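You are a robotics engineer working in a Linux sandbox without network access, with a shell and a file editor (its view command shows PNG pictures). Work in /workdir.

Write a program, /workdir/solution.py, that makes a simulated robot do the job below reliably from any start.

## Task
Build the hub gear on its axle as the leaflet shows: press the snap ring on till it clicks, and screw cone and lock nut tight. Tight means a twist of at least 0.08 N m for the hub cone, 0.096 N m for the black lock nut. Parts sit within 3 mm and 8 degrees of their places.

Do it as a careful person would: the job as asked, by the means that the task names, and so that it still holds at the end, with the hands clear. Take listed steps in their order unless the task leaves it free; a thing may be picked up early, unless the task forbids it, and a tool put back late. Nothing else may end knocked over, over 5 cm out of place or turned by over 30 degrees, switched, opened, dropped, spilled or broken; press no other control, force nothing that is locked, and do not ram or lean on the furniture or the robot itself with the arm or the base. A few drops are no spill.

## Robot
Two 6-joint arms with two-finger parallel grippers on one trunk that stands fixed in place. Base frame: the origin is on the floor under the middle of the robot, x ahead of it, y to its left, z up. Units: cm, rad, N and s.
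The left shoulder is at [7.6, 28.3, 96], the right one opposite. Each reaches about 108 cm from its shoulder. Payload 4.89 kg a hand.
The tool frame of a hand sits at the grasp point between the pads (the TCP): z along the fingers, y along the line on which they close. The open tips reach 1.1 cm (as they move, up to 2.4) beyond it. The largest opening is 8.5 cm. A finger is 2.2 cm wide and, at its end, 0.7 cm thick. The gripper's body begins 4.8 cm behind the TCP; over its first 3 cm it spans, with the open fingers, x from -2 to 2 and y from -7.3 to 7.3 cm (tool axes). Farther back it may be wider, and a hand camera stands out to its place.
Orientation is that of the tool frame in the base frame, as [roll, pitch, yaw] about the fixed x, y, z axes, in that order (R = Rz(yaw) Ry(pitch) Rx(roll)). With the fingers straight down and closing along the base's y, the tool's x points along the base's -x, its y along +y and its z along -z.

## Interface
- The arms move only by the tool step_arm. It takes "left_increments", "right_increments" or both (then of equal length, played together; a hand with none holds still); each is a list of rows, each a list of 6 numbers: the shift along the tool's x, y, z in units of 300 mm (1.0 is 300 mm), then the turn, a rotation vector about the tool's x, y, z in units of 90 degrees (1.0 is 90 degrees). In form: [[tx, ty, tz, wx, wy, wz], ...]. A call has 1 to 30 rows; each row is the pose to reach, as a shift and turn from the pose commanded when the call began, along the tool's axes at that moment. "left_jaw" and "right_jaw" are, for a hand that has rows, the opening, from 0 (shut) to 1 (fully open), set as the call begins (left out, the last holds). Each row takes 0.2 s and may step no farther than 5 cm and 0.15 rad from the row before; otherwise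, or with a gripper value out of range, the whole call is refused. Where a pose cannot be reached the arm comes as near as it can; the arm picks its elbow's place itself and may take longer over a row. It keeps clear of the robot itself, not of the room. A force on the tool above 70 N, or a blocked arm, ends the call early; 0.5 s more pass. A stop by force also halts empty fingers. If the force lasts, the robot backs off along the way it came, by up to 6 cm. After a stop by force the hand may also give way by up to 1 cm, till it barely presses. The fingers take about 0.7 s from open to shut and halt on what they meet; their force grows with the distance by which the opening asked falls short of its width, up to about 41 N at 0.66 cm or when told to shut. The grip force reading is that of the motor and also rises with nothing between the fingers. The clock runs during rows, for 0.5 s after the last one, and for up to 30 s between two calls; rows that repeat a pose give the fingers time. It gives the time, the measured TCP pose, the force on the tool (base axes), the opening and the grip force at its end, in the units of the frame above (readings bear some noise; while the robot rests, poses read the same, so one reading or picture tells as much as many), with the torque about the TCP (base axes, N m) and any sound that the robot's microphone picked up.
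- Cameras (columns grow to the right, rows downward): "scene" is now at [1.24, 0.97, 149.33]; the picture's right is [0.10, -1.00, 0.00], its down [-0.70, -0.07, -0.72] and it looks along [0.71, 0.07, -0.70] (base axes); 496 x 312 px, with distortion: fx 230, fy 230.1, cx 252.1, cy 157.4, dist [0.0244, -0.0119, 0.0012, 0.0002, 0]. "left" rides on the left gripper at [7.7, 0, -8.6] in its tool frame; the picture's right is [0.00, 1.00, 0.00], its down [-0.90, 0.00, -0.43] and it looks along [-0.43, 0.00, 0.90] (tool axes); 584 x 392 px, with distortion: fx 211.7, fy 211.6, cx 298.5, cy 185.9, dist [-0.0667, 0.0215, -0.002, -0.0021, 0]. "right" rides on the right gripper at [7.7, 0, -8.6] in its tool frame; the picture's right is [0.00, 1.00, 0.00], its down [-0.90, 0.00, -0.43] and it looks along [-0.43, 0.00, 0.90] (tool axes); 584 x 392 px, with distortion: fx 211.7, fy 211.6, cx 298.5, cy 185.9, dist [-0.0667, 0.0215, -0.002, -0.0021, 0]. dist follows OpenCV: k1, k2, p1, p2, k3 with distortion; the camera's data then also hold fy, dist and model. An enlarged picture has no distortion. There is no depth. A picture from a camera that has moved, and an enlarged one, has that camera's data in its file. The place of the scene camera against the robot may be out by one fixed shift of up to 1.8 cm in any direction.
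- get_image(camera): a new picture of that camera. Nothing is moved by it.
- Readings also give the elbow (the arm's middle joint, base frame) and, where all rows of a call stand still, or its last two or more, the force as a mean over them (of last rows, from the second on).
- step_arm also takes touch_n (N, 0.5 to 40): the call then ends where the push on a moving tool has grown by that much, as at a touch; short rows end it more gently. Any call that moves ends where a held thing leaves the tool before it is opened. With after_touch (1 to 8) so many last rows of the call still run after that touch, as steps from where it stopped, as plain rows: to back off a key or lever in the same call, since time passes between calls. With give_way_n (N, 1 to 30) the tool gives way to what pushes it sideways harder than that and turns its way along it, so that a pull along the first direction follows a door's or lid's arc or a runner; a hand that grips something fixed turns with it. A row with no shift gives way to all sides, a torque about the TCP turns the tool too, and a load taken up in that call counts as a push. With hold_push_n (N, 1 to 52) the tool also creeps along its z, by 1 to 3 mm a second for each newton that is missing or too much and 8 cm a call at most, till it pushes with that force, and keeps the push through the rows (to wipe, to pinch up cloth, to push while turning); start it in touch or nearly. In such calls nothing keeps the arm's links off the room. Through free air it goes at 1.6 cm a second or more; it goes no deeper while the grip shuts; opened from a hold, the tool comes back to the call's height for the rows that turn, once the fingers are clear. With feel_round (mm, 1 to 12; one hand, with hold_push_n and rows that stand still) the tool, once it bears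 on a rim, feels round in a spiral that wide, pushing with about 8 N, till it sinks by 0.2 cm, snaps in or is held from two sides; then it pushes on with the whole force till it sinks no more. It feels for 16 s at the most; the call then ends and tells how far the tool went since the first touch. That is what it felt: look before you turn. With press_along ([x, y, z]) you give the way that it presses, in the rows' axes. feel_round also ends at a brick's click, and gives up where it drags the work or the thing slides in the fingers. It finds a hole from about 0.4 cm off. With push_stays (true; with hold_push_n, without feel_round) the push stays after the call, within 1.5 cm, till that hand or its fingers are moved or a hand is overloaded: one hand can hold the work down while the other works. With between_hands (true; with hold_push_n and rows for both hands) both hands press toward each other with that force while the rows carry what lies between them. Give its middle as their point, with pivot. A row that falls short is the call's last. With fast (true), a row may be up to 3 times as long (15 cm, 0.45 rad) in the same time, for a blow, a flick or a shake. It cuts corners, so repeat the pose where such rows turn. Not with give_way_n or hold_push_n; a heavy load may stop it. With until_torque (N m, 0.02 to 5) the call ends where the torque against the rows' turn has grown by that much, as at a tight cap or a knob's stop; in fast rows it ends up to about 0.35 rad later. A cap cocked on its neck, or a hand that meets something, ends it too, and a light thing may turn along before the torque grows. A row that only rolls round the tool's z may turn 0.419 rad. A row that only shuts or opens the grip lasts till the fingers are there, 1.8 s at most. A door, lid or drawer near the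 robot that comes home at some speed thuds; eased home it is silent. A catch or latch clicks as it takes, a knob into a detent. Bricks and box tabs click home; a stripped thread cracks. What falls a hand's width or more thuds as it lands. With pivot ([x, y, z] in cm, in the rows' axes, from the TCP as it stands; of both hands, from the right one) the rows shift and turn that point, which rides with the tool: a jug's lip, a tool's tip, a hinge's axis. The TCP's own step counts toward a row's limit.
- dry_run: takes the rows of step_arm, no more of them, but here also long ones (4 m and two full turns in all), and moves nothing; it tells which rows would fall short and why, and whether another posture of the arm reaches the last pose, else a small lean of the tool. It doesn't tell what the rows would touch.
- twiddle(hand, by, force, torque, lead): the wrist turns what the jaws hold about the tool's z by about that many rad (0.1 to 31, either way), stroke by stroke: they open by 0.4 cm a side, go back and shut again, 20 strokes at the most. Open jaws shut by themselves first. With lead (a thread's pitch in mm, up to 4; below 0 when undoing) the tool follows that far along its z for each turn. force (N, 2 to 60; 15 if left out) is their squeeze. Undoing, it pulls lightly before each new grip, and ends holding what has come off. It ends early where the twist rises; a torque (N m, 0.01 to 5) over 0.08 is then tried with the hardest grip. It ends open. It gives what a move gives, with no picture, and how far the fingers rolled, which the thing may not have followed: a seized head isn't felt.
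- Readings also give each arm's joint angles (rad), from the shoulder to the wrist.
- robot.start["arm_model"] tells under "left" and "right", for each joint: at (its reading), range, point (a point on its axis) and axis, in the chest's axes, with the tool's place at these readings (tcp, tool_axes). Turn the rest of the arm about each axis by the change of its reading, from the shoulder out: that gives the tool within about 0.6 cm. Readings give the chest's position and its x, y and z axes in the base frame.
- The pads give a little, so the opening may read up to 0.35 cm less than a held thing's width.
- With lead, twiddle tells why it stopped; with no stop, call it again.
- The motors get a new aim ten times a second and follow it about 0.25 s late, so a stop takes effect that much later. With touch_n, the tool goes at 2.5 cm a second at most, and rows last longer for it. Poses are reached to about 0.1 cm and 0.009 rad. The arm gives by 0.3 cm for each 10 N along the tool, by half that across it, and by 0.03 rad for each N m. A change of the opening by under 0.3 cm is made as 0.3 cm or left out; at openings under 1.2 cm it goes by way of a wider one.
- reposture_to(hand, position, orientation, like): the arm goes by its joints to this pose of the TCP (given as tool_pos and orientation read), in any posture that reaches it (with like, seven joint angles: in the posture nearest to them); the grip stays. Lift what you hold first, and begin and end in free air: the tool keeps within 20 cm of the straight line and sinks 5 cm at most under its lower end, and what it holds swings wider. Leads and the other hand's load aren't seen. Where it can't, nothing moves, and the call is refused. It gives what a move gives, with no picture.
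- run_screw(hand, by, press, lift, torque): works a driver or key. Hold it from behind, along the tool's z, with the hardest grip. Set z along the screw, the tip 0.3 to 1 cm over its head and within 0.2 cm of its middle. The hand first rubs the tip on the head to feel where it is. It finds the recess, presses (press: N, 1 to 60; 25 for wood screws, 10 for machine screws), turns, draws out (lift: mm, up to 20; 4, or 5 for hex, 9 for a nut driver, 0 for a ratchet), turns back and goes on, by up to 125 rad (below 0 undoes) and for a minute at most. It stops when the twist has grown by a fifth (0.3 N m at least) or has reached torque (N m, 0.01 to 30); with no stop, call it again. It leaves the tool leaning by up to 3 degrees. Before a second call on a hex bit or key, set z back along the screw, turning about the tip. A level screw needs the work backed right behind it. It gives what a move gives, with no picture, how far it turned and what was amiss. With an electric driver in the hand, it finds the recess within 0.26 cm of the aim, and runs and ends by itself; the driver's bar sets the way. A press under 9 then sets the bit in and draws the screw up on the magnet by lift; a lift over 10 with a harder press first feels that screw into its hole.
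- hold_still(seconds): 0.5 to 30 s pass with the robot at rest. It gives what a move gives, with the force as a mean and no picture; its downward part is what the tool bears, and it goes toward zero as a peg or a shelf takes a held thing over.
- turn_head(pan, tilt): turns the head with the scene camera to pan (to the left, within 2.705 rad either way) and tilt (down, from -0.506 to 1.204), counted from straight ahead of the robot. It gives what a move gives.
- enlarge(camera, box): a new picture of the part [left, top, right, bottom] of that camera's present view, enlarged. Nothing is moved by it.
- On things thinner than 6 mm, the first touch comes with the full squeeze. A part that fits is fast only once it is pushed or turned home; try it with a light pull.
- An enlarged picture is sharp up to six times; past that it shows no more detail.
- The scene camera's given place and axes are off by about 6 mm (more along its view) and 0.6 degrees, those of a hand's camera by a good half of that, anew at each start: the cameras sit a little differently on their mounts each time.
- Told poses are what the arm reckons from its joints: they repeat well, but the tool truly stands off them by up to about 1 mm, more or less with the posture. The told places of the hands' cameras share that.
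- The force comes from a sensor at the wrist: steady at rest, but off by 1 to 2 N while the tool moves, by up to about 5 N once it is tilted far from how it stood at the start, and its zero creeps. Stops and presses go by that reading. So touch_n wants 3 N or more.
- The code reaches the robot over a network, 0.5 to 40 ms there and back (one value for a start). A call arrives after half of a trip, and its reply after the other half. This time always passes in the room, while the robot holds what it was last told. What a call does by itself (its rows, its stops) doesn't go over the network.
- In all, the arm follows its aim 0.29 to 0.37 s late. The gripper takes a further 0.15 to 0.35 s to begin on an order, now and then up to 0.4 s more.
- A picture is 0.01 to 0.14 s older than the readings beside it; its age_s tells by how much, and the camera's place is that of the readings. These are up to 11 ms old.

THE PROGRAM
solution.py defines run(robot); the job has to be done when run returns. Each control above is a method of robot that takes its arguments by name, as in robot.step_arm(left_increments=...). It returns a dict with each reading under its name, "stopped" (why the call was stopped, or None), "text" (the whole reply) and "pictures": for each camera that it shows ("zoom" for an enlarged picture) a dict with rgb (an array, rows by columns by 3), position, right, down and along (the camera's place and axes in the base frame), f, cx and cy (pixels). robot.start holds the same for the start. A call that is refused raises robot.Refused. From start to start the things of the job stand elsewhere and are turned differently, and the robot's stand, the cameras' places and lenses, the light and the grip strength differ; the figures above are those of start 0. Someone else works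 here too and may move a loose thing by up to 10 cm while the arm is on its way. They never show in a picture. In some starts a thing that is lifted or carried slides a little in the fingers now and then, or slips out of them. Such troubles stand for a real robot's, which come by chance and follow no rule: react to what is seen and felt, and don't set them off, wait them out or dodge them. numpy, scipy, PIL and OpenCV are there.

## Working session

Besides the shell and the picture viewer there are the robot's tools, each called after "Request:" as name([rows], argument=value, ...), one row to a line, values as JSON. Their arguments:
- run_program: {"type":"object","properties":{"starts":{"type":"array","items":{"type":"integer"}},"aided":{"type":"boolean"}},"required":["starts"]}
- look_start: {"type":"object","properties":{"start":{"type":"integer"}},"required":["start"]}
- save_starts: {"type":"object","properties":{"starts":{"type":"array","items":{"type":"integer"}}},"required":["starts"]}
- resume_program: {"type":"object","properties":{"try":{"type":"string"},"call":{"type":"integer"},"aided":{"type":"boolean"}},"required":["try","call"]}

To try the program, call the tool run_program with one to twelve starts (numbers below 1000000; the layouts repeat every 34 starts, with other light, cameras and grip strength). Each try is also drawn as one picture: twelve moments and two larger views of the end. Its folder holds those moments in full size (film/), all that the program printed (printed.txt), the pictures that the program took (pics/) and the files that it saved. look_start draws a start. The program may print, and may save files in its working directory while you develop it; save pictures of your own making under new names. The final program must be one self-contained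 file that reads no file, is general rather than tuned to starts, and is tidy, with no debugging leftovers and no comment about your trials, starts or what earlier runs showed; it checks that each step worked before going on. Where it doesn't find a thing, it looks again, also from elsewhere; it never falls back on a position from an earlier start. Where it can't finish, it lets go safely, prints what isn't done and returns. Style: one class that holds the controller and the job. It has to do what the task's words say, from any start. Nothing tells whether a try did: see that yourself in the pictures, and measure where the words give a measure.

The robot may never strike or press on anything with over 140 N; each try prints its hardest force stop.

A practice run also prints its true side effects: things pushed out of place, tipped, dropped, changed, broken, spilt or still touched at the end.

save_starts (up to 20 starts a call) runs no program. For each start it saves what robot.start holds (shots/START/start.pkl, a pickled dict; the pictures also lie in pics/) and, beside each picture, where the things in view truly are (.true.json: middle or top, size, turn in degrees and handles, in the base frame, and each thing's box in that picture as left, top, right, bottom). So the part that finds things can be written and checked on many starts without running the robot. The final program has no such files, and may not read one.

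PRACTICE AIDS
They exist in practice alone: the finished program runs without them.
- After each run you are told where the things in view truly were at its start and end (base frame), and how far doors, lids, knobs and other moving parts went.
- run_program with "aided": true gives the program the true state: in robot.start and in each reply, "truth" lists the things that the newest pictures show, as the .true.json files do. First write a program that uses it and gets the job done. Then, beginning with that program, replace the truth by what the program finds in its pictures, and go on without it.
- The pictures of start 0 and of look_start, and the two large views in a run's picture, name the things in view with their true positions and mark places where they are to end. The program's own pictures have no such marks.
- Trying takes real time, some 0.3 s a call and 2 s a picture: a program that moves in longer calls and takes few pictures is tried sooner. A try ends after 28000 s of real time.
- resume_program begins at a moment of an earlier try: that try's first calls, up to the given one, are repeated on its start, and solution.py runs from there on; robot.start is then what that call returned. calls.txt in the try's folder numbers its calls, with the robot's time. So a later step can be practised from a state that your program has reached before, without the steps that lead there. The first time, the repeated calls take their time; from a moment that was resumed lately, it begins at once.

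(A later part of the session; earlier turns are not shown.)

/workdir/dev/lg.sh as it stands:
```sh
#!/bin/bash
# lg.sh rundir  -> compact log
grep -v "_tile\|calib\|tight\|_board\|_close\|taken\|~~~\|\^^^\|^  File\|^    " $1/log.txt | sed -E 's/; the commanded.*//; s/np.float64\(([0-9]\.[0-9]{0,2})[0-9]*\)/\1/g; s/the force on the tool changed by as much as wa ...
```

```bash
cd /workdir && sed -n 1,290p src/h_job.py
```

```text
    # ------------------------------------------------------------ planning a grip

    def seat_poses(self, part):
        """The poses in which a part may end."""
        guide = self.stand if part.guide == "axle" else self.where[part.guide]
        with_carrier = part.guide == "planet carrier" or part.name == "clutch"
        yaw = yaw_of(self.where["planet carrier"] if with_carrier else self.stand)
        base = pose([*guide[:2, 3], self.stand[2, 3]], UP * yaw)
        count = part.form.fold if part.form.fold > 1 or part.name == "snap ring" else 24
        return [base @ part.seat @ pose(turn=UP * 2 * np.pi * k / count) for k in range(count)]

    def over_axle(self, T, gap):
        """A part's pose raised till its underside is that far over the axle's end."""
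        return shifted(T, UP * (self.stand[2, 3] + AXLE_TOP + gap - T[2, 3]))

    def on_stand(self, T):
        x, y, z = apply(inverse(self.stand), T[:3, 3])
        return np.hypot(x, y) < 3.5 and z > 3

    def way_out(self, T, tool):
        """The shift that lifts a part clear, as nearly upward as the pads' faces allow."""
        height = self.over_axle(T, 1.5)[2, 3] - T[2, 3] if self.on_stand(T) else 3.5
        return unit(UP - tool[2, 1] * tool[:3, 1]) * height

    def let_go_height(self, tool_at_seat, boxes, points):
        """How far above its seat a part must be let go for the hand to stay clear."""
        lowest = np.inf
        for rise in (9, 7, 5.5, 4.5, 3.5, 3, 2.5, 2.1, 1.8, 1.5, 1.3, 1.1, 0.9, 0.7, 0.55, 0.4, 0.3, 0.2, 0.1, 0):
            if self.clearance(shifted(tool_at_seat, UP * rise), boxes, points) < 0.07:
                break
            lowest = rise
        return lowest

    def best_seat(self, hand, part, grip, seats, drop_at, limit=np.inf):
        """Of (cost, seat) pairs the one that suits a grip best; the seat is None if none costs under the limit."""
        chosen = None
        for cost, seat in seats:
            put = seat @ grip
            least = self.spare(hand, put, self.over_axle(seat, 1.6) @ grip)
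            cost += 0.15 * abs(self.posture(hand, put).roll) + 0.3 * max(3.0 - least, 0) + max(1.8 - least, 0)
            if least > 0.1 and cost < limit:
                drop = drop_at(tuple(put.round(3).flat))
                cost += drop * (0.5 if part.guide == "axle" else 1.5)
                if drop < 2.6 and cost < limit:
                    limit, chosen = cost, seat
        return limit, chosen

    def drops(self, part):
        """Gives let_go_height for a part as a function of the hand's pose, written as a flat tuple."""
        boxes, points = self.hand_boxes(part.width + 0.2, part.width + 0.4), self.obstacles(part.name, self.stand)
        return cache(lambda put: self.let_go_height(np.reshape(put, (4, 4)), boxes, points))

    def tried(self, T):
        """A cost for a pose of the hand that is like those that have failed on this part."""
        return sum(max(3 - 0.4 * apart(T, failed), 0) for failed in self.missed)

    def plan(self, part, grips, seats, play=0.9):
        """The best hand and grip for a part, with the best of the seats if there are any; None if none will do.

        The fingers come down opened by play more than the grip's width."""
        lying = self.where[part.name]
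        poses = [T for T in (lying, flipped(part.form, lying)) if T[2, 2] > -0.7] if part.reversible else [lying]
        points, drop_at = self.obstacles(part.name, lying), self.drops(part)
        shut = -0.2 if self.on_stand(lying) else 0.3
        boxes = {width: self.hand_boxes(width + play, width + shut) for width in {way[1] for way in grips}}
        chosen, lowest = None, np.inf
        for (cost, width, grip), T, hand in product(sorted(grips, key=lambda way: way[0]), poses, HANDS):
            take, seat = T @ grip, None
            cost += 0.3 * (hand in self.parked) + 3 * (1 + take[2, 2])
            if cost >= lowest or take[2, 2] > -0.3 or abs(take[2, 1]) > 0.6:
                continue
            approach = [shifted(take, share * self.way_out(T, take)) for share in (0, 0.15, 0.4, 1)]
            cost += 0.15 * abs(self.posture(hand, take).roll) + self.tried(take)
            if cost >= lowest or self.spare(hand, take, approach[-1]) < 0.25:
                continue
            gap = self.clearance(take, boxes[width], points)
            cost += 5 * max(0.25 - gap, 0)
            if (gap < -0.03 or cost >= lowest
                    or not self.is_free(hand, approach, boxes[width], points, min(gap, 0.1) - 0.02)):
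                continue
            if seats:
                cost, seat = self.best_seat(hand, part, grip, [(cost, S) for S in seats], drop_at, lowest)
            if cost < lowest:
                chosen, lowest = Record(hand=hand, lying=T, width=width, play=play, grip=grip, seat=seat), cost
                chosen.info = 'cost %.1f gap %.2f' % (cost, gap) + (' drop %.1f spare %.1f' % (drop_at(tuple((seat @ grip).round(3).flat)), self.spare(hand, seat @ grip, self.over_axle(seat, 1.6) @ grip)) if seats else '') #dev
        if chosen: self.log('PLAN', part.name, chosen.hand, 'lean %.0f' % (180 - np.degrees(lean_of(chosen.grip))), chosen.info)
        return chosen

    def seat_in_reach(self, hand, wish):
        """The seat for a part as it now sits in the fingers: the one wished for, unless another suits far better."""
        load = self.held[hand]
        seats = [(min(apart(wish, T), 1.5), T) for T in self.seat_poses(load.part)]
        seat = self.best_seat(hand, load.part, inverse(load.pose), seats, self.drops(load.part))[1]
        if seat is None:
            raise RuntimeError(f"the {load.part.name} cannot be brought onto the axle in this grip")
        return seat

    # ------------------------------------------------------------ taking and fitting a part

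    def take(self, part, plan):
        """Picks a part up, after a last look at it."""
        hand, form, T = plan.hand, part.form, plan.lying
        out = self.way_out(T, T @ plan.grip)
        self.missed.append(T @ plan.grip)
        self.travel(hand, shifted(T @ plan.grip, out), jaw=min(plan.width + 2.5, OPEN))
        view = self.look(hand, apply(T, UP * form.height / 2), form.radius + 0.6)
        view.screens = self.stack() if self.on_stand(T) else []
        score, T = locate([view], form, T, [0.3, 0.3, 0, 0, 0, 0.05 * bool(form.fold)])
        self.note("pre " + part.name, view, form, T, score, (T - plan.lying)[:3, 3])
        if score < 0.35 - 2 * form.wire:
            raise RuntimeError(f"the {part.name} is not where it was")
        self.where[part.name], take = T, T @ plan.grip
        self.move(hand, shifted(take, 0.75 * out), jaw=plan.width + plan.play)
        self.move(hand, take, step=0.5, touch_n=6)
        self.log("down", (inverse(take) @ self.tool(hand))[:3, 3], self.force(hand))
        if np.linalg.norm((self.tool(hand) - take)[:3, 3]) > 0.4:
            raise RuntimeError(f"something is in the way of the {part.name}")
        self.grip(hand, take, plan)
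        self.log("grip", self.opening(hand), self.reading[f"{hand}_grip_force"], self.force(hand))
        if not self.squeezes(hand) or abs(self.opening(hand) - plan.width) > 0.3:
            raise RuntimeError(f"the {part.name} is not gripped as meant")
        self.held[hand] = Record(part=part, width=plan.width, pose=inverse(self.tool(hand)) @ T)
        self.way = [self.where.pop(part.name)]
        self.move(hand, shifted(take, out), step=0.8)
        self.see_held(hand)
        self.missed.pop()

    def grip(self, hand, take, plan):
        """Shuts the fingers. On the bare board they are pressed down, or their rounded tips ride over a thin part."""
        height = self.height_of(take, self.hand_boxes(plan.width))
        if height > 0.12:
            self.set_jaw(hand, plan.width - 0.45)
            if self.squeezes(hand):
                self.set_jaw(hand, 0)
            return
        for depth in (0.13, 0.65, 0.35, 0.13):
            self.move(hand, shifted(take, UP * 0.5), jaw=plan.width + plan.play)
            self.move(hand, shifted(take, -UP * (height + depth)), step=0.3)
            self.set_jaw(hand, plan.width - 0.45)
            self.log("pinch", depth, self.opening(hand), self.reading[f"{hand}_grip_force"], self.force(hand))
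            self.move(hand, shifted(take, UP * 0.15), step=0.3)
            if self.squeezes(hand):
                return

    def stack(self, without=None):
        """The shapes and poses of the axle and what is on it."""
        return [(AXLE, self.stand)] * (without != "axle") + [(PART[name].form, self.where[name])
                                                             for name in self.built if name != without]

    def squeezes(self, hand):
        return self.reading[f"{hand}_grip_force"] > 6

    def holds(self, hand):
        load = self.held[hand]
        return bool(load) and self.squeezes(hand) and self.opening(hand) > 0.5 * load.width

    def see_held(self, hand):
        """Sees how a part sits between the pads, where it may have slid and tipped."""
        load = self.held[hand]
        if not self.holds(hand):
            raise RuntimeError(f"the {load.part.name} slipped out of the fingers")
        form, tool = load.part.form, self.tool(hand)
        view = self.look(hand, apply(tool @ load.pose, UP * form.height / 2), form.radius + 0.5)
        view.camera = facing(0) @ inverse(tool) @ view.camera
        guess, slack = facing(0) @ load.pose, [0.3, 0.3, 0.2, 0.03, 0.1, 0.1 * bool(form.fold)]
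        starts = [guess @ pose(turn=UP * turn) for turn in ((0, -0.13, 0.13) if form.fold > 1 else (0,))]
        score, T = best(locate([view], form, start, [0.3, 0.3, 0.02, 0, 0, slack[5]], 0.25) for start in starts)
        if not form.wire:
            score, T = settle([view], form, T, slack)
        slid = best(locate([view], form, nudge(start, [0, 0, z, 0, tip, 0], form.height / 2), slack, 0.6)
                    for start in (starts if score < 0.45 else [T])
                    for z, tip in product((-0.3, 0, 0.3), np.arange(-2, 3) * 0.15))
        if slid[0] > score + 0.1 + form.wire:
            score, T = slid
        T = kept_in_range(view, form, T, guess)
        self.note("held " + load.part.name, view, form, T, score, (T - guess)[:3, 3], np.degrees(turn_of(T @ inverse(guess))), self.truth(load.part))
        if score < 0.3:
            raise RuntimeError(f"the {load.part.name} sits badly in the fingers")
        load.pose = inverse(facing(0)) @ T

    def see_guide(self, hand, seat):
        """Looks past a held part at what it is to go onto, and notes where that stands."""
        load = self.held[hand]
        guide = load.part.guide
        form, T = (AXLE, self.stand) if guide == "axle" else (PART[guide].form, self.where[guide])
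        middle = apply(T, UP * (form.height - 1.0))
        above = self.over_axle(seat, 1.6) @ inverse(load.pose)
        points, boxes = self.obstacles(near=seat), self.hand_boxes(self.opening(hand), load=load)
        choices = [(-9.0, above)]
        for distance in (0, 1.5, 3, 4.5, 6):
            for offset in around(distance, np.arange(12 if distance else 1) * np.pi / 6):
                goal = shifted(above, [*offset, 0])
                if self.spare(hand, goal) < 0.3 or not self.is_free(hand, [goal], boxes, points, 0.5):
                    continue
                camera = self.camera_pose(hand, goal)
                trial = Record(f=100.0, centre=np.array([130.0, 85.0]), size=np.array([260, 170]), camera=camera,
                               blind=np.zeros((170, 260), np.uint8), screens=[(load.part.form, goal @ load.pose)])
                blind_fingers(trial, goal, self.opening(hand))
                relative = inverse(camera) @ T
                share = len(outline(trial, form, relative)[0]) / len(seen_edges(form, inverse(relative)[:3, 3]))
                slant = np.arccos(unit(camera[:3, 3] - middle)[2])
                choices.append((4 * share - abs(slant - 0.3) - 0.03 * distance, goal))
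        self.travel(hand, best(choices)[1])
        self.see_held(hand)
        view = self.look(hand, middle, max(form.radius + 0.6, 1.8))
        view.screens = self.stack(guide) + [(load.part.form, self.tool(hand) @ load.pose)]
        yaws = (0, -0.15, 0.15) if form.fold else (0,)
        score, found = best(locate([view], form, T @ pose(turn=UP * yaw), [0.2, 0.2, 0.03, 0, 0, 0.1 * bool(form.fold)])
                            for yaw in yaws)
        self.note("guide " + guide, view, form, found, score, (found - T)[:3, 3], np.degrees(yaw_of(inverse(T) @ found)))
        if score < 0.3:
            raise RuntimeError(f"the {guide} is not where it was")
        found[2, 3] = T[2, 3]
        if guide == "axle":
            self.stand = found
        else:
            self.where[guide] = found

    def rise(self, hand, seat):
        """How far a held part is above its seat."""
        return (self.tool(hand) @ self.held[hand].pose - seat)[2, 3]

    def sink(self, hand, seat, start, end, ledges, **options):
        """Lowers a held part between two heights over its seat, slowly where it may catch."""
        heights = [start]
        while heights[-1] > end:
            nearest = min(abs(heights[-1] - ledge - 0.1) for ledge in (*ledges, end))
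            heights.append(max(heights[-1] - (0.15 if nearest < 0.45 else 0.45), end))
        rows = [shifted(seat, UP * height) @ inverse(self.held[hand].pose) for height in heights]
        return self.follow(hand, self.line(hand, self.aim[hand], rows[0], 0.5) + rows, **options)

    def fit_on(self, hand, seat):
        """Lowers a held part as far as the fingers can follow it; gives its seat."""
        part = self.held[hand].part
        top = AXLE_TOP - part.seat[2, 3]
        on_axle = part.form.tubes[0, 0] < 0.6 and not part.seat[:2, 3].any()
        ledges = [height for height in (top * on_axle, part.catch) if height]
        offsets = (0, 0), (0, 0), (0, 0), (0.13, 0), (-0.13, 0), (0, 0), (0, 0.13), (0, -0.13)
        for attempt, offset in enumerate(offsets):
            if attempt in (0, 2, 5):
                seat = self.seat_in_reach(hand, seat)
                self.see_guide(hand, seat)
                seat = self.seat_in_reach(hand, seat)
                self.move(hand, self.over_axle(seat, 1.2) @ inverse(self.held[hand].pose))
                drop = self.drops(part)(tuple((seat @ inverse(self.held[hand].pose)).round(3).flat)) + 0.04
            aim = shifted(seat, [*offset, 0])
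            self.sink(hand, aim, self.rise(hand, seat), drop, ledges, touch_n=6)
            self.log("  sunk", self.rise(hand, seat), drop, ledges, (self.tool(hand) @ self.held[hand].pose - aim)[:2, 3], self.force(hand), self.truth(part))
            before = np.inf
            while drop + 0.15 < self.rise(hand, seat) < before - 0.2:
                before = self.rise(hand, seat)
                self.sink(hand, aim, before, drop, [*ledges, before], touch_n=10, give_way_n=3)
                self.log("  pushed", self.rise(hand, seat), (self.tool(hand) @ self.held[hand].pose - aim)[:2, 3], self.force(hand), self.truth(part))
            if not self.holds(hand):
                raise RuntimeError(f"the {part.name} slipped out of the fingers")
            if self.rise(hand, seat) < max(drop + 0.2, min(ledges) - 0.3):
                return seat
            self.note("stuck", self.look(hand, (self.tool(hand) @ self.held[hand].pose)[:3, 3], 3), part.form, self.tool(hand) @ self.held[hand].pose, 0)
            lift = top + 1.6 - self.rise(hand, seat) if attempt in (1, 4, 7) else 0.6
            self.move(hand, shifted(self.aim[hand], UP * lift), step=0.8)
        raise RuntimeError(f"the {part.name} does not go on")

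    def let_go(self, hand, lift):
        """Opens the fingers a little and draws them straight up."""
        self.set_jaw(hand, self.opening(hand) + 0.45)
        self.held[hand] = None
        self.move(hand, shifted(self.aim[hand], UP * lift), step=1.2)

    def way_off_axle(self, hand):
        return max(self.stand[2, 3] + AXLE_TOP + 4.0 - self.aim[hand][2, 3], 0.5)

    def is_seated(self, hand, part, seat, play):
        """Looks from two sides whether a part sits level on the axle, at most by play above its seat."""
        self.where[part.name] = shifted(seat, UP * max(self.where.get(part.name, seat)[2, 3] - seat[2, 3], 0))
        form, middle = part.form, apply(seat, UP * part.form.height)
        side, views = np.arctan2(*(self.camera_pose(hand, self.aim[hand])[:2, 3] - middle[:2])[::-1]), []
        side = np.pi + np.clip(wrap(side - np.pi), -1.0, 1.0)
        for x, y in (around(0.3, [side + 0.5])[0], around(0.75, [side - 0.5])[0]):
            self.view_from(hand, middle, [x, y, 1], 15)
            views.append(self.look(hand, middle, form.radius + 1.0))
            views[-1].screens = self.stack(part.name)
        keyed, enough = form.fold in (1, 4) and not form.wire, SEATED_MATCH.get(part.name, 0.38)
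        score, T = best(locate(views, form, seat @ spin, [0.2, 0.2, 0.1, 0, 0, 0.2 * bool(form.fold)])
                        for spin in spins(form, 48 // form.fold if keyed else 1))
        fits = [locate(views, form, shifted(seat, UP * z) @ spin, [0.3, 0.3, 0.4, 0.15, 0.15, 0.2],
                       0.4 if score > enough else 3.0) for z, spin in product((0, 0.3, 0.6, 1.0, 1.6), spins(form, 3))]
        amiss = best([(score + 0.1 + form.wire, None), *(pair for pair in fits if not self.is_another(part, pair[1]))])
        if amiss[1] is not None:
            score, T = amiss
        for view in views: self.note("after " + part.name, view, form, T, score, (T - seat)[:3, 3], np.degrees(turn_of(inverse(seat) @ T)), self.truth(part))
```

```bash
cd /workdir && sed -n 290,560p src/h_job.py
```

```text
        for view in views: self.note("after " + part.name, view, form, T, score, (T - seat)[:3, 3], np.degrees(turn_of(inverse(seat) @ T)), self.truth(part))
        if score < enough:
            del self.where[part.name]
            return False
        self.where[part.name], miss = T, (T - seat)[:3, 3]
        askew = keyed and abs(wrap(yaw_of(inverse(seat) @ T), 2 * np.pi / form.fold)) > 0.11
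        return np.hypot(*miss[:2]) < 0.3 and -0.4 < miss[2] < play and lean_of(T) < 0.12 and not askew

    def free_spots(self, radius):
        """Spots on the board with room for a part of this radius, or with the most room that there is."""
        spots = grid(-10.5, 4.2, -29, 28, 1.0)
        room = np.minimum(cKDTree(apply(inverse(self.board), self.obstacles())[:, :2]).query(spots)[0], 4.5)
        order = np.argsort(spots[:, 0] + 0.1 * np.abs(spots[:, 1]) - 8 * room)
        return spots[order][room[order] > min(radius + 0.5, room.max() - 0.7)][:60:4]

    def put_aside(self, hand, on_peg):
        """Sets a held part down as upright as it can: a thin one on its peg if allowed, else on the board."""
        load, points, boxes = self.held[hand], self.obstacles(), self.hand_boxes(self.opening(hand) + 0.5)
        form, spots = load.part.form, self.free_spots(load.part.form.radius)
        tools = [facing(*np.radians(angles)) for angles in product(range(-180, 180, 30), range(-85, 61, 5))]
        turns = [T @ load.pose for T in sorted(tools, key=lambda T: lean_of(T @ load.pose) - 0.1 * lean_of(T))]
        places = [placed(turn, load.part.home[:3, 3]) for turn in turns
                  if on_peg and load.part.low < 0 and lean_of(turn) < 0.08]
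        places += [set_down(form, placed(turn, [*spot, 0])) for turn, spot in product(turns, spots)]
        for place in places:
            goal = self.board @ place @ inverse(load.pose)
            near, above = shifted(goal, UP * 0.7), shifted(goal, UP * 3.5)
            if self.spare(hand, goal, above) > 0.5 and self.is_free(hand, [near, above], boxes, points, 0.1):
                self.log('ASIDE', place[:3, 3], np.degrees(lean_of(place)), np.degrees(lean_of(goal)))
                self.travel(hand, above)
                drop = self.let_go_height(goal, boxes, points) + 0.03
                self.move(hand, shifted(goal, UP * drop), step=0.5, touch_n=6)
                self.where[load.part.name] = self.board @ place
                self.way = [self.board @ place]
                return self.let_go(hand, 4.0)
        raise RuntimeError(f"there is no room to set the {load.part.name} down")

    def push_clear(self, part):
        """Pushes a part that cannot be gripped to a freer spot, with the shut fingertips."""
        T = self.where[part.name]
        hull, points, boxes = apply(T, part.form.hull), self.obstacles(part.name, T), self.hand_boxes(0)
        heights = max(hull[:, 2].min() + 0.25, hull[:, 2].mean() - 0.4), self.board[2, 3] + 0.15
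        tree, choices = cKDTree(points[points[:, 2] > hull[:, 2].min() + 0.3]), []
        for way in level(around(1, np.arange(12) * np.pi / 6), 0):
            room = [tree.query(hull + distance * way)[0].min() for distance in (0, 0.7, 1.5, 3)]
            end = self.spot_of(part, shifted(T, 3 * way))
            if (min(room) < min(room[0] - 0.1, 0.5) or not within(end, BENCH_AREA, -part.form.radius)
                    or ground(end) > ground(self.spot_of(part, T))):
                continue
            for hand, z, heading, lean in product(HANDS, heights, range(-180, 180, 30), range(-60, 31, 15)):
                start = (pose([*hull[:, :2].mean(0), z]) @ facing(*np.radians([heading, lean]))
                         @ pose([-PAD * np.sign(lean), 0, -tip_reach(0)]))
                while gap_to(boxes, apply(inverse(start), np.vstack([hull, hull - 1.5 * UP]))) < 0.2:
                    start = shifted(start, -0.3 * way)
                poses = [shifted(start, by) for by in (3 * UP, 0 * UP, 1.7 * way, 3.4 * way, 3.4 * way + 3 * UP)]
                if self.spare(hand, *poses) > 0.3 and self.is_free(hand, poses, boxes, points, 0.1):
                    gain = min(room[-1], 3) - way @ self.board[:3, 0] - 2 * abs(lean) + abs(way @ start[:3, 1])
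                    choices.append((gain - self.tried(start), (hand, poses, way)))
        if not choices:
            raise RuntimeError(f"the {part.name} lies out of reach")
        hand, poses, way = best(choices)[1]
        self.log("PUSH", hand, np.degrees(lean_of(poses[0])), way @ self.board[:3, :3])
        self.missed.append(poses[1])
        self.travel(hand, poses[0], jaw=0.01)
        self.move(hand, poses[1], step=0.5, touch_n=6)
        self.move(hand, shifted(self.aim[hand], 3.4 * way), step=0.3, touch_n=10)
        self.move(hand, shifted(self.aim[hand], 3.5 * UP), step=0.8)
        self.where[part.name], self.way = shifted(T, 2.5 * way), [T]

    def move_aside(self, part):
        """Brings a part that lies awkwardly to where it can be gripped better."""
        grips = rough_grips(part)
        plan = self.plan(part, grips, []) or self.plan(part, grips, [], play=0.45)
        if not plan:
            return self.push_clear(part)
        self.take(part, plan)
        self.put_aside(plan.hand, on_peg=np.linalg.norm((plan.lying - self.board @ part.home)[:3, 3]) > 0.3)

    def mount_part(self, part, again):
        """Takes a part from where it lies to its seat and checks it there."""
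        play = 0.9 if part.name in TWIST else 0.28
        if again > 1:
            self.find_stand()
        last = self.where.get(part.name, self.stand @ part.seat)
        if again and self.on_stand(last):
            seat = min(self.seat_poses(part), key=lambda T: apart(T, last))
            if self.is_seated(self.nearest_hand(seat[:3, 3]), part, seat, play):
                return
        if (again or part.name in LOOSE) and not self.on_stand(self.where.get(part.name, self.stand)):
            self.find(part)
        if len(self.missed) > 1:
            self.find_neighbours(part)
        plan = self.plan(part, all_turns(fitting_grips(part), part.flats), self.seat_poses(part))
        if not plan:
            self.move_aside(part)
            raise RuntimeError(f"the {part.name} could not be taken to the axle as it lay")
        self.take(part, plan)
        seat = self.fit_on(plan.hand, plan.seat)
        self.let_go(plan.hand, self.way_off_axle(plan.hand))
        if not self.is_seated(plan.hand, part, seat, play):
            raise RuntimeError(f"the {part.name} does not sit right")

    # ------------------------------------------------------------ snap ring and threads

    def turn_over(self, part):
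        """Takes a part whose two faces look alike off the axle and lays it down with the other one up."""
        self.move_aside(part)
        self.find(part)
        self.where[part.name] = max(self.where[part.name], flipped(part.form, self.where[part.name]), key=lean_of)
        self.move_aside(Record(**{**vars(part), "reversible": False}))

    def press_snap_ring(self, part, again):
        """Presses on the ring with both fingertips till it is heard to snap, which it does only right way up."""
        if again % 3 == 2 and self.on_stand(self.where.get(part.name, self.stand)):
            self.turn_over(part)
        if again:
            self.mount_part(part, again)
        ring, opening = self.where[part.name], 3.5
        top, points, boxes = apply(ring, UP * part.form.height), self.obstacles(near=ring), self.hand_boxes(opening)
        choices = []
        for hand, lean, heading in product(HANDS, SMALL_LEANS, np.radians(np.arange(-90, 91, 15))):
            T = pose(top) @ facing(heading, lean) @ pose([-PAD * min(lean / 0.06, 1), 0, -tip_reach(opening)])
            if (self.spare(hand, T, shifted(T, UP * 4)) > 0.2
                    and self.is_free(hand, [shifted(T, UP)], boxes, points, 0.1)):
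                turn = abs(wrap(self.posture(hand, T).roll - again, np.pi))
                choices.append((-lean - 0.01 * (turn + (hand in self.parked)), (hand, T)))
        if not choices:
            raise RuntimeError("the snap ring is out of reach")
        hand, T = best(choices)[1]
        self.travel(hand, shifted(T, UP * 4), jaw=opening)
        self.move(hand, shifted(T, UP * 0.5))
        self.move(hand, shifted(T, UP * -0.3), step=0.2, touch_n=6)
        self.log("touch", (self.tool(hand) - T)[:3, 3], self.force(hand), self.sounds)
        for force in (36, 52):
            if "snap" not in self.sounds:
                self.follow(hand, [self.aim[hand]] * 4, hold_push_n=force, press_along=(-UP @ T[:3, :3]).tolist())
                self.log("press", force, (self.tool(hand) - T)[:3, 3], self.force(hand), self.opening(hand), self.sounds)
        self.move(hand, shifted(T, UP * 4), jaw=opening + 0.6)
        if "snap" not in self.sounds:
            raise RuntimeError("the snap ring did not click")

    def turning_pose(self, part):
        """The hand that can turn a nut on the axle, its pose at the start of a stroke and the stroke's angle."""
        nut = self.where[part.name]
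        points, boxes = self.obstacles(part.name, nut), self.hand_boxes(part.width + 0.9)
        for lean in SMALL_LEANS:
            stroke, choices = np.pi if lean < 0.08 else np.pi / 3, []
            for hand, k in product(HANDS, range(6)):
                down = facing(yaw_of(nut) + k * np.pi / 3) @ pose([0, 0, -tip_reach(part.width)])
                tips = nut[:3, 3] + UP * (part.low + 0.08 + 0.8 * lean)
                start = pose(tips, lean * np.cross(self.posture(hand, shifted(down, tips)).outward, UP)) @ down
                poses = [start @ pose(turn=UP * stroke * share) for share in np.linspace(0, 1, 13)]
                if (self.spare(hand, *poses, shifted(start, UP * 2.2)) > 0.15
                        and self.is_free(hand, poses, boxes, points, 0)):
                    choices.append((-abs(self.posture(hand, poses[6]).roll) - (hand in self.parked), (hand, start)))
            if choices:
                return (*best(choices)[1], stroke)
        raise RuntimeError(f"the {part.name} is out of reach")

    def run_down(self, part):
        """Turns a nut down its thread, stroke by stroke, till it meets resistance at its seat."""
        hand, start, stroke = self.turning_pose(part)
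        nut = self.where[part.name]
        left = nut[2, 3] - (self.stand @ part.seat)[2, 3]
        self.travel(hand, shifted(start, UP * 2.2), jaw=part.width + 1.0)
        angle, sunk, stops = 0.0, 0.0, 0
        while stops < (1 if sunk > left - 0.15 else 3) and sunk < left + 0.3:
            self.move(hand, shifted(start, -UP * min(sunk, left)) @ pose(turn=UP * wrap(angle, np.pi / 3)), step=0.6)
            reply = self.order("twiddle", hand=hand, by=stroke, lead=10 * PITCH, torque=0.08)
            self.aim[hand], self.aim_weight[hand] = self.tool(hand), 1
            angle += reply["fingers rolled"]
            if reply["stopped"]: self.log("twiddled", angle, left, (self.tool(hand) - start)[:3, 3], wrap(yaw_of(inverse(start) @ self.tool(hand)) - angle, np.pi / 3), self.force(hand), self.opening(hand))
            sunk, stops = angle * PITCH / 2 / np.pi, stops + 1 if reply["stopped"] else 0
        self.move(hand, shifted(self.aim[hand], UP * self.way_off_axle(hand)), step=0.6, jaw=part.width + 1.0)
        if not self.is_seated(hand, part, pose(nut[:3, 3] - UP * left, UP * (yaw_of(nut) - angle)), 0.2):
            raise RuntimeError(f"the {part.name} does not run down its thread")

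    def twist(self, hand):
        """The torque about the upright that the wrist feels, as a mean of several readings."""
        readings = [dict(self.reading)] + [self.order("hold_still", seconds=0.5) for _ in range(2)]
        return np.mean([reading[f"{hand}_wrist_torque"][2] for reading in readings])

    def screw(self, part, again):
        """Runs a nut down, then turns it on in small steps till it holds well over the twist asked for."""
        if again:
            self.mount_part(part, again)
        self.run_down(part)
        hand, start, _ = self.turning_pose(part)
        self.travel(hand, shifted(start, UP * 2.2), jaw=part.width + 1.0)
        self.move(hand, start, step=0.6)
        rest, twist = self.twist(hand), 0.0
        self.set_jaw(hand, 0)
        self.log('gripped', rest, self.reading[f"{hand}_wrist_torque"][2], self.opening(hand))
        for angle in np.arange(1, 11) * 0.025:
            if twist < 1.6 * TWIST[part.name]:
                self.follow(hand, [start @ pose(turn=UP * angle)])
                twist = self.twist(hand) - rest
                self.log('step', angle, twist, self.force(hand), self.opening(hand))
        self.set_jaw(hand, part.width + 1.0)
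        self.move(hand, shifted(self.aim[hand], UP * self.way_off_axle(hand)), step=0.6)
        if twist < 1.25 * TWIST[part.name]:
            raise RuntimeError(f"the {part.name} is not tight")

    # ------------------------------------------------------------ the job

    def recover(self):
        """Frees and lifts the hands after a step went wrong; a part that is still held is set down."""
        for hand in set(HANDS) - self.parked:
            load, tool = self.held[hand], self.tool(hand)
            lift = self.way_off_axle(hand) if self.on_stand(tool) else max(self.board[2, 3] + 7 - tool[2, 3], 0.5)
            if self.holds(hand):
                self.move(hand, shifted(tool, UP * lift), step=0.8)
                self.put_aside(hand, on_peg=True)
                continue
            if load:
                self.way.append(tool)
                if np.hypot(*(tool - self.stand)[:2, 3]) > 5:
                    self.where[load.part.name] = self.way[0]
            self.let_go(hand, lift)

    def persist(self, step, part):
        """Does a step, and begins it anew from a safe state if it goes wrong."""
        self.missed, self.way, self.blocked = [], [], []
        for again in range(TRIES):
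            try:
                if again:
                    self.recover()
                return step(part, again)
            except (RuntimeError, ValueError) as trouble:
                print(f"{part.name}: {trouble}")
                self.log("TROUBLE", trouble, "" if isinstance(trouble, RuntimeError) else traceback.format_exc())
        raise RuntimeError(f"the {part.name} could not be fitted")

    def withdraw(self):
        """Takes both hands clear; what one still holds is first lowered till it touches down."""
        for hand in HANDS:
            with suppress(RuntimeError):
                if self.holds(hand):
                    self.move(hand, placed(self.aim[hand], [*self.aim[hand][:2, 3], BENCH_HEIGHT]), step=0.5, touch_n=6)
                    self.let_go(hand, self.way_off_axle(hand))
                self.park(hand)

    def build(self):
        try:
            self.take_stock(self.map_bench())
            for part in PARTS:
                self.snapshot(part.name)
                self.persist(self.mount_part, part)
                if part.name == "snap ring":
                    self.persist(self.press_snap_ring, part)
                if part.name in TWIST:
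                    self.persist(self.screw, part)
                self.built.append(part.name)
            print("The hub is built.")
        except (RuntimeError, ValueError) as trouble:
            print(f"Stopped: {trouble}. Not done: {', '.join(p.name for p in PARTS if p.name not in self.built)}.")
            with suppress(RuntimeError, ValueError):
                if any(self.held.values()):
                    self.recover()
        self.withdraw()
```

```bash
cd /workdir && cat dev/fake.py dev/mc.py dev/off.py | head -220; ls runs/026_start115 | tail -60
```

```text
# offline HubBuilder with a fake robot
exec(open('/workdir/dev/rep.py').read())
exec(''.join(open(f).read() for f in sorted(glob.glob('/workdir/src/[f-y]_*.py'))))
def builder(start,state=None):
    s=HubBuilder(Record(start=pickle.load(open(f'/workdir/shots/{start%34}/start.pkl','rb')))); s.log=print; s.note=lambda *a:None
    if state:
        d=eval(open(state).read())
        for k in ('fix','where','mount','offset'): setattr(s,k,{a:np.array(b) for a,b in d[k].items()})
        s.board=np.array(d['board']); s.stand=np.array(d.get('stand',d['board'])); s.leaflet=np.array(d.get('leaflet',pose([0,-.5,0]))); s.built=d['built']; s.parked=set(d['parked'])
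    return s
exec(open('/workdir/dev/fake.py').read())
import traceback
def locate(views,form,guess,*a,**k): return .8,guess.copy()
settle=locate; kept_in_range=lambda v,f,T,g:T
KS=[k for k in range(20) if k!=11]; B={k:builder(k,f'data/state{k}.txt') for k in KS}
_print=print; OUT=[]
def print(*a,**k): OUT.append(' '.join(str(np.round(x,1)) if isinstance(x,(float,np.ndarray)) else str(x) for x in a))
for seed in range(int(sys.argv[1]),int(sys.argv[2])):
    rng=np.random.default_rng(seed); k=int(rng.choice(KS)); OUT.clear()
    s=builder(k,f'data/state{k}.txt'); s.parked=set(); t0=time.time(); S=Record(tw=0,rows=0,calls=0,w=1,slip=set(),part=PARTS[0])
    s.board=s.stand=s.board@pose([*rng.uniform(-2.5,2.5,2),0],UP*rng.uniform(-.04,.04)); s.leaflet=pose([0,rng.normal(-.2,.8),0])
    s.where={p.name:s.board@p.home for p in LANDMARKS}
    for n in LOOSE:
        while True:
            b=B[int(rng.choice(KS))]; T=inverse(b.board)@b.where[n]
            if np.linalg.norm((T-PART[n].home)[:2,3])>.6 and T[0,3]>6: T=shifted(T,[0,rng.uniform(-1,1),0])
            if seed>=1000:
                xy=PART[n].home[:2,3]+rng.uniform(-18,18,2); r=PART[n].form.radius; T=set_down(PART[n].form,pose([*xy,0],UP*rng.uniform(0,6.3))); H=apply(T,PART[n].form.hull)
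                if np.ptp(ground(H))>0 or T[2,3]>1 or not within(xy,(-16.3,13,-36,34),-.6*r) or (xy[0]+r>7.7 and abs(xy[1])<23+r) or cKDTree(PEG_POINTS[:,:2]).query(xy)[0]<r+.1: continue
            if all(np.linalg.norm(s.spot_of(PART[m],U)-s.spot_of(PART[n],s.board@T))>PART[m].form.radius+PART[n].form.radius+.3 for m,U in s.where.items()): break
        s.where[n]=s.board@T
    s.log=lambda *a: a[0] in ('ASIDE',) and print(*a); s.truth=lambda p:''; s.map_bench=lambda:None; s.take_stock=lambda v:None
    def snap(n): S.part=PART[n]; S.tw=0; S.w=S.part.width
    s.snapshot=snap; W=dict(s.where); s.aim={h:s.tool(h) for h in HANDS}
    def recognise(views,board,form,spot): return .8,W[S.part.name]
    s.find_stand=lambda:None
    s.look=lambda h,p,r: Record(camera=s.camera_pose(h,s.tool(h)))
    def order(c,**a):
        r=dict(stopped=None); S.calls+=1
        for h in HANDS:
            if h+'_increments' in a:
                P=[s.aim[h]]+[s.aim[h]@pose(np.array(x[:3])*30,np.array(x[3:])*np.pi/2) for x in a[h+'_increments']]; S.rows+=len(P)-1
                for x,y in zip(P,P[1:]):
                    d=inverse(x)@y
                    if np.linalg.norm(d[:3,3])>5 or np.linalg.norm(turn_of(d))>.15: print('STEP',S.part.name,np.linalg.norm(d[:3,3]),np.linalg.norm(turn_of(d)))
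                if s.spare(h,*P[1:])<0.05: print('REACH',S.part.name,s.spare(h,*P[1:]),[f.name for f in traceback.extract_stack()[-5:-1]])
                r[h+'_tool_pos']=P[-1][:3,3]-s.offset[h]; r[h+'_orientation']=Rotation.from_matrix(P[-1][:3,:3]).as_euler('xyz')
                if h+'_jaw' in a: r[h+'_gripper_width']=max(a[h+'_jaw']*OPEN,S.w if abs(a[h+'_jaw']*OPEN-3.5)>.01 else 0); r[h+'_grip_force']=30*(a[h+'_jaw']*OPEN<S.w); r[h+'_wrist_torque']=[0,0,.2*(a[h+'_jaw']==0)]
                if 'hold_push_n' in a: s.sounds+='snap'
                if s.held[h] and S.part.name in S.slip and len(P)>12: S.slip.discard(S.part.name); r['stopped']='x'
        if c=='twiddle':
            S.tw+=a['by']; r['fingers rolled']=a['by']; r['stopped']='twist' if S.tw>37 else None; h=a['hand']
            r[h+'_orientation']=Rotation.from_matrix((s.tool(h)@pose(turn=UP*a['by']))[:3,:3]).as_euler('xyz')
        s.reading.update(r); return dict(s.reading)
    s.order=order; take=s.take
    def tk(p,plan): S.w=plan.width; return take(p,plan)
    s.take=tk
    for h in HANDS: s.park(h)
    s.find=lambda p:None; s.log=lambda *a: a[0] in ('ASIDE','PLAN','PUSH') and print(*a)
    for p in PARTS:
        snap(p.name)
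        if p.name in LOOSE or os.environ.get('ALL'):
            T=s.where[p.name]; OUT.clear(); ok='ok'
            try: s.persist(s.mount_part,p)
            except RuntimeError as e: ok='FAIL'; s.held=dict.fromkeys(HANDS)
            _print(seed,k,ok,p.name,s.spot_of(p,T).round(1),'%.0f'%np.degrees(lean_of(T)),T[:2,3].round(0),'::',' | '.join(OUT).replace(p.name,'')[:420],flush=True)
        s.where[p.name]=s.seat_poses(p)[0]; s.built.append(p.name)
import glob,json,sys,os,time
for f in sorted(glob.glob('/workdir/src/[a-e]_*.py')): exec(compile(open(f).read(),f,'exec'))
np.set_printoptions(suppress=True,linewidth=170,precision=3)
def load(p,fix=np.eye(4)):
    d=json.load(open(p+'.json')); d['rgb']=cv2.imread(p+'.png')[:,:,::-1]
    v=make_view(d,fix,np.zeros(3)); v.meta=d; v.name=p.split('/')[-1]; return v
def draw(v,items,edges=False,scale=1,crop=None):
    im=cv2.resize(np.ascontiguousarray(v.rgb[:,:,::-1]),None,fx=scale,fy=scale,interpolation=cv2.INTER_CUBIC)
    P=lambda p:tuple(np.rint((p+.5)*scale-.5).astype(int))
    if edges:
        for p in v.points: cv2.circle(im,P(p),0,(255,255,0),-1)
    for form,T in items:
        _,uv,an=outline(v,form,inverse(v.camera)@T); _,ok=nearest_edges(v,uv,an,1.5)
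        for p,o in zip(uv,ok): cv2.circle(im,P(p),1 if scale>1 else 0,(0,255,0) if o else (0,0,255),-1)
    if crop:
        form,T=items[0]; m=apply(T,[0,0,form.height/2]); c=project(v,m)
        r=1.25*np.hypot(form.radius,form.height/2)*v.f/apply(inverse(v.camera),m)[2]
        k=crop/(2*r)
        im=cv2.warpAffine(np.ascontiguousarray(v.rgb[:,:,::-1]),np.array([[k,0,crop/2-k*c[0]],[0,k,crop/2-k*c[1]]]),(crop,crop),flags=cv2.INTER_LINEAR)
        for form,T in items:
            _,uv,an=outline(v,form,inverse(v.camera)@T); _,ok=nearest_edges(v,uv,an,1.5)
            for p,o in zip(uv,ok):
                q=np.rint((p-c)*k+crop/2).astype(int); cv2.rectangle(im,tuple(q),tuple(q+(crop>250)),(0,255,0) if o else (0,0,255),-1)
    return im
def tile(ims,cols,out='/workdir/pics/m.png',labels=None):
    H=max(i.shape[0] for i in ims);W=max(i.shape[1] for i in ims); rows=(len(ims)+cols-1)//cols
    o=np.zeros((rows*H,cols*W,3),np.uint8)
    for k,i in enumerate(ims):
        o[k//cols*H:k//cols*H+i.shape[0],k%cols*W:k%cols*W+i.shape[1]]=i
        if labels: cv2.putText(o,labels[k],(k%cols*W+2,k//cols*H+12),0,0.42,(0,255,255),1,cv2.LINE_AA)
    cv2.imwrite(out,o)
def ortho(v,T,half,size=440,grid=None,halfy=None):
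    """plane z=0 of frame T; x up the page is T's x, right is -y"""
    hy=halfy or half; k=size/(2*half); W=int(2*hy*k)
    a,b=np.meshgrid(hy-(np.arange(W)+.5)/k,half-(np.arange(size)+.5)/k)
    uv=project(v,apply(T,np.stack([b,a,0*a],-1))).astype(np.float32)
    g=cv2.remap(np.ascontiguousarray(v.rgb[:,:,::-1]),uv[...,0],uv[...,1],cv2.INTER_LINEAR)
    g=(255*(g/255.)**.75).astype(np.uint8)
    if grid:
        for t in np.arange(-int(hy/grid),int(hy/grid)+1)*grid:
            u=min(W-1,int((hy-t)*k)); g[::5,u]=(255,255,0); cv2.putText(g,'%g'%round(t,2),(u-8,size-3),0,.35,(255,255,255))
        for t in np.arange(-int(half/grid),int(half/grid)+1)*grid:
            u=min(size-1,int((half-t)*k)); g[u,::5]=(255,255,0); cv2.putText(g,'%g'%round(t,2),(0,u+4),0,.35,(255,255,255))
    return g
def tri(obs):
    A=np.zeros((3,3));b=np.zeros(3)
    for v,uv in obs:
        d=unit(v.camera[:3,:3]@np.r_[(np.array(uv)-v.centre)/v.f,1]); M=np.eye(3)-np.outer(d,d); A+=M; b+=M@v.camera[:3,3]
    return np.linalg.solve(A,b)
import pickle
def loadp(f):
    d=pickle.load(open(f,'rb')); rgb=cv2.imdecode(d['png'],1); pts,an=find_edges(rgb)
    v=Record(rgb=rgb,f=d['f'],centre=d['centre'],size=np.array(rgb.shape[1::-1]),told=d['told'],camera=d['camera'],points=pts,angles=an,blind=cv2.imdecode(d['blind'],0),screens=[(Record(**{'side_on':None,**a}),t) for a,t in d['screens']],trees={},maps={},name=os.path.basename(f)[:-4],meta=d)
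    return v,(Record(**{'side_on':None,**d['form']}) if d['form'] else None),d['T']
159_stand.pkl
160_stand.pkl
161_find_hub_cone.pkl
162_find_hub_cone.pkl
163_find_hub_cone.pkl
164_stand.pkl
165_stand.pkl
166_find_hub_cone.pkl
167_find_hub_cone.pkl
168_find_hub_cone.pkl
169_stand.pkl
170_stand.pkl
171_find_hub_cone.pkl
172_find_hub_cone.pkl
173_find_hub_cone.pkl
174_stand.pkl
175_stand.pkl
176_find_hub_cone.pkl
177_find_hub_cone.pkl
178_find_hub_cone.pkl
179_stand.pkl
180_stand.pkl
181_find_hub_cone.pkl
182_find_hub_cone.pkl
183_find_hub_cone.pkl
184_stand.pkl
185_stand.pkl
186_find_hub_cone.pkl
187_find_hub_cone.pkl
188_find_hub_cone.pkl
189_stand.pkl
190_stand.pkl
191_find_hub_cone.pkl
192_find_hub_cone.pkl
193_find_hub_cone.pkl
calls.txt
film
film.png
log.txt
pics
printed.txt
replies.txt
solution.py
state_115.txt
state_134.txt
state_153.txt
state_172.txt
state_192.txt
state_212.txt
state_237.txt
state_256.txt
state_281.txt
state_300.txt
state_325.txt
state_344.txt
state_373.txt
state_392.txt
state_416.txt
state_69.txt
state_95.txt
```

```bash
cd /workdir && dev/lg.sh runs/026_start115 | uniq -f2 | tail -40 | cut -c1-200; cat dev/hooks.py | head -90
```

```text
405 sunk 0.12 0.04 [0.5] [-0.00 -0.02] [-1.3 0. 1.8] 
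411 142_after_snap_ring 0.70 [-0.02 -0.04 0.08] [0. 0. -0.76] 
414 >> step_arm ["stopped in row 6 (left hand): touch
414 touch [0.00 -0.01 0.00] [-0.6 0.2 1.5] 
415 >> step_arm ['heard: snap']
415 press 36 [0.00 0.04 -0.21] [-8.6 2. 31.5] 4.0 snap
416 STATE hub cone
424 144_find_hub_cone 0.67 [12.13 -30.53 -1.13] 0.0
424 PLAN hub cone right lean 23 cost 2.8 gap 0.81 drop 0.0 spare 2.4
426 147_pre_hub_cone 0.0 [0. 0. 0.]
426 TROUBLE the hub cone is not where it was 
434 148_find_hub_cone 0.0 [12.75 -31.88 -1.2 ] 0.0
442 candidates [(0.8, [17.9, -34.1]), (0.78, [17.9, -34.1]), (0.27, [10.6, -13.7])]
448 151_find_hub_cone 0.51 [17.88 -34.05 -1.11] 0.0
448 TROUBLE the hub cone lies out of reach 
455 154_stand 0.58 [0.01 -0.01 0. ] 3.40
463 156_find_hub_cone 0.52 [17.92 -34.07 -1.15] 0.0
463 TROUBLE the hub cone lies out of reach 
470 159_stand 0.56 [0.01 -0.01 0. ] 0.16
478 161_find_hub_cone 0.53 [17.92 -34.06 -1.14] 0.0
478 TROUBLE the hub cone lies out of reach 
485 164_stand 0.60 [-0.00 -0.02 0. ] -3.28
493 166_find_hub_cone 0.52 [17.91 -34.07 -1.15] 0.0
493 TROUBLE the hub cone lies out of reach 
500 169_stand 0.49 [0.01 -0.04 0. ] 0.19
508 171_find_hub_cone 0.54 [17.91 -34.07 -1.15] 0.0
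508 TROUBLE the hub cone lies out of reach 
515 174_stand 0.56 [0.01 -0.01 0. ] 0.87
523 176_find_hub_cone 0.51 [17.94 -34.07 -1.11] 0.0
523 TROUBLE the hub cone lies out of reach 
530 179_stand 0.57 [0.00 0.00 0. ] 3.70
538 181_find_hub_cone 0.48 [17.86 -34.06 -1.09] 0.0
538 TROUBLE the hub cone lies out of reach 
545 184_stand 0.57 [0.01 -0.01 0. ] -3.26
553 186_find_hub_cone 0.52 [17.90 -34.06 -1.17] 0.0
553 TROUBLE the hub cone lies out of reach 
560 189_stand 0.56 [-0.02 0.00 0. ] 2.98
568 191_find_hub_cone 0.50 [17.91 -34.07 -1.21] 0.0
568 TROUBLE the hub cone lies out of reach 
569 END 16

import pickle, time, traceback, json
np.set_printoptions(suppress=True, linewidth=200, precision=3)
class Dev(HubBuilder):
    n = 0
    def __init__(self, robot):
        self.lf = open('log.txt', 'w'); self.cf = open('replies.txt', 'w'); self.calls = 0; self.t0 = time.time(); self.true = {}
        for c in ('left', 'right', 'scene'):
            if c not in robot.start.setdefault('pictures', {}):
                r = robot.get_image(camera=c); robot.start['pictures'][c] = r['pictures'][c]
        if 'left_tool_pos' not in robot.start:
            robot.start.update({k: v for k, v in robot.hold_still(seconds=0.5).items() if k != 'pictures'})
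        super().__init__(robot)
    def log(self, *a):
        print('[%d %.0fs %.0fr]' % (self.calls, self.reading['clock'], time.time() - self.t0), *[round(float(x), 3) if isinstance(x, (float, np.floating)) else x for x in a], file=self.lf, flush=True)
    def order(self, control, **a):
        r = super().order(control, **a); self.calls += 1
        print('##', self.calls, control, {k: (v if 'incr' not in k else (len(v), np.round(v[-1], 4).tolist())) for k, v in a.items()}, '\n' + r['text'], file=self.cf, flush=True)
        odd = [l for l in r['text'].split('\n') if not l.startswith(('clock', 'left_', 'right_', 'chest', 'head', 'left joints', 'right joints')) and 'times; it has' not in l]
        if odd: self.log('   >>', control, odd)
        return r
    def note(self, name, view, form, T, score, *more):
        self.n += 1; fn = '%03d_%s' % (self.n, name.replace(' ', '_'))
        self.log(fn, score, *more)
        ok, png = cv2.imencode('.png', view.rgb)
        pickle.dump(dict(png=png, f=view.f, centre=view.centre, told=view.told, camera=view.camera, blind=cv2.imencode('.png', view.blind)[1], screens=[(vars(f), t) for f, t in view.screens], form=vars(form) if form else None, T=T, board=self.board, score=score, truth=self.reading.get('truth'), reading={k: v for k, v in self.reading.items() if k.startswith(('left_', 'right_'))}), open(fn + '.pkl', 'wb'))
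    def true_pose(self, part):
        c = [t for t in self.reading.get('truth', []) if t['name'] == 'black ' + part.name or part.name.startswith(t['name']) and (t['name'] == 'planet gear' or t['name'] == part.name)]
        if not c: return None
        return c[min(int(part.name[-1]) - 1, len(c) - 1)] if part.name[-1].isdigit() else c[0]
    def truth(self, part):
        t = self.true_pose(part)
        if t is None: return ''
        return 'TRUE %s z %s yaw %.0f tilt %s' % (apply(inverse(self.board), t['centre'])[:2].round(2), np.round(np.array(t['foot_top_z']) - 75.2, 1), wrap(t['yaw'] + 90 - np.degrees(yaw_of(self.board)), 360), t['tilt'])
    def snapshot(self, tag):
        self.log('STATE', tag)
        d = dict(offset={k: v.tolist() for k, v in self.offset.items()}, mount={k: v.tolist() for k, v in self.mount.items()}, fix={k: v.tolist() for k, v in self.fix.items()}, board=self.board.tolist(), stand=self.stand.tolist(), leaflet=self.leaflet.tolist(), where={k: v.tolist() for k, v in self.where.items()}, built=self.built, parked=list(self.parked), calls=self.calls,
                 held={h: l and (l.part.name, l.pose.tolist()) for h, l in self.held.items()})
        open('state_%d.txt' % self.calls, 'w').write(repr(d))
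    def restore(self, d):
        self.fix = {k: np.array(v) for k, v in d['fix'].items()}; self.board = np.array(d['board']); self.where = {k: np.array(v) for k, v in d['where'].items()}
        self.stand = np.array(d.get('stand', d['board'])); self.leaflet = np.array(d.get('leaflet', pose([0, -.5, 0])))
        self.mount = {k: np.array(v) for k, v in d['mount'].items()}
        self.offset = {k: np.array(v) for k, v in d['offset'].items()}
        self.aim = {h: self.tool(h) for h in HANDS}
        self.built = d['built']; self.parked = set(d['parked']); self.calls = d['calls']
        self.held = {h: l and Record(part=PART[l[0]], width=PART[l[0]].width, pose=np.array(l[1])) for h, l in d['held'].items()}
    def true_board(self):
        s = self
        A = np.array([p.home[:2, 3] for p in LANDMARKS if s.true_pose(p)]); Q = np.array([s.true_pose(p)['centre'][:2] for p in LANDMARKS if s.true_pose(p)])
        a = A - A.mean(0); b = Q - Q.mean(0); th = np.arctan2((a[:, 0] * b[:, 1] - a[:, 1] * b[:, 0]).sum(), (a * b).sum())
        return pose([*Q.mean(0), 75.2], UP * th) @ pose([*-A.mean(0), 0])
```

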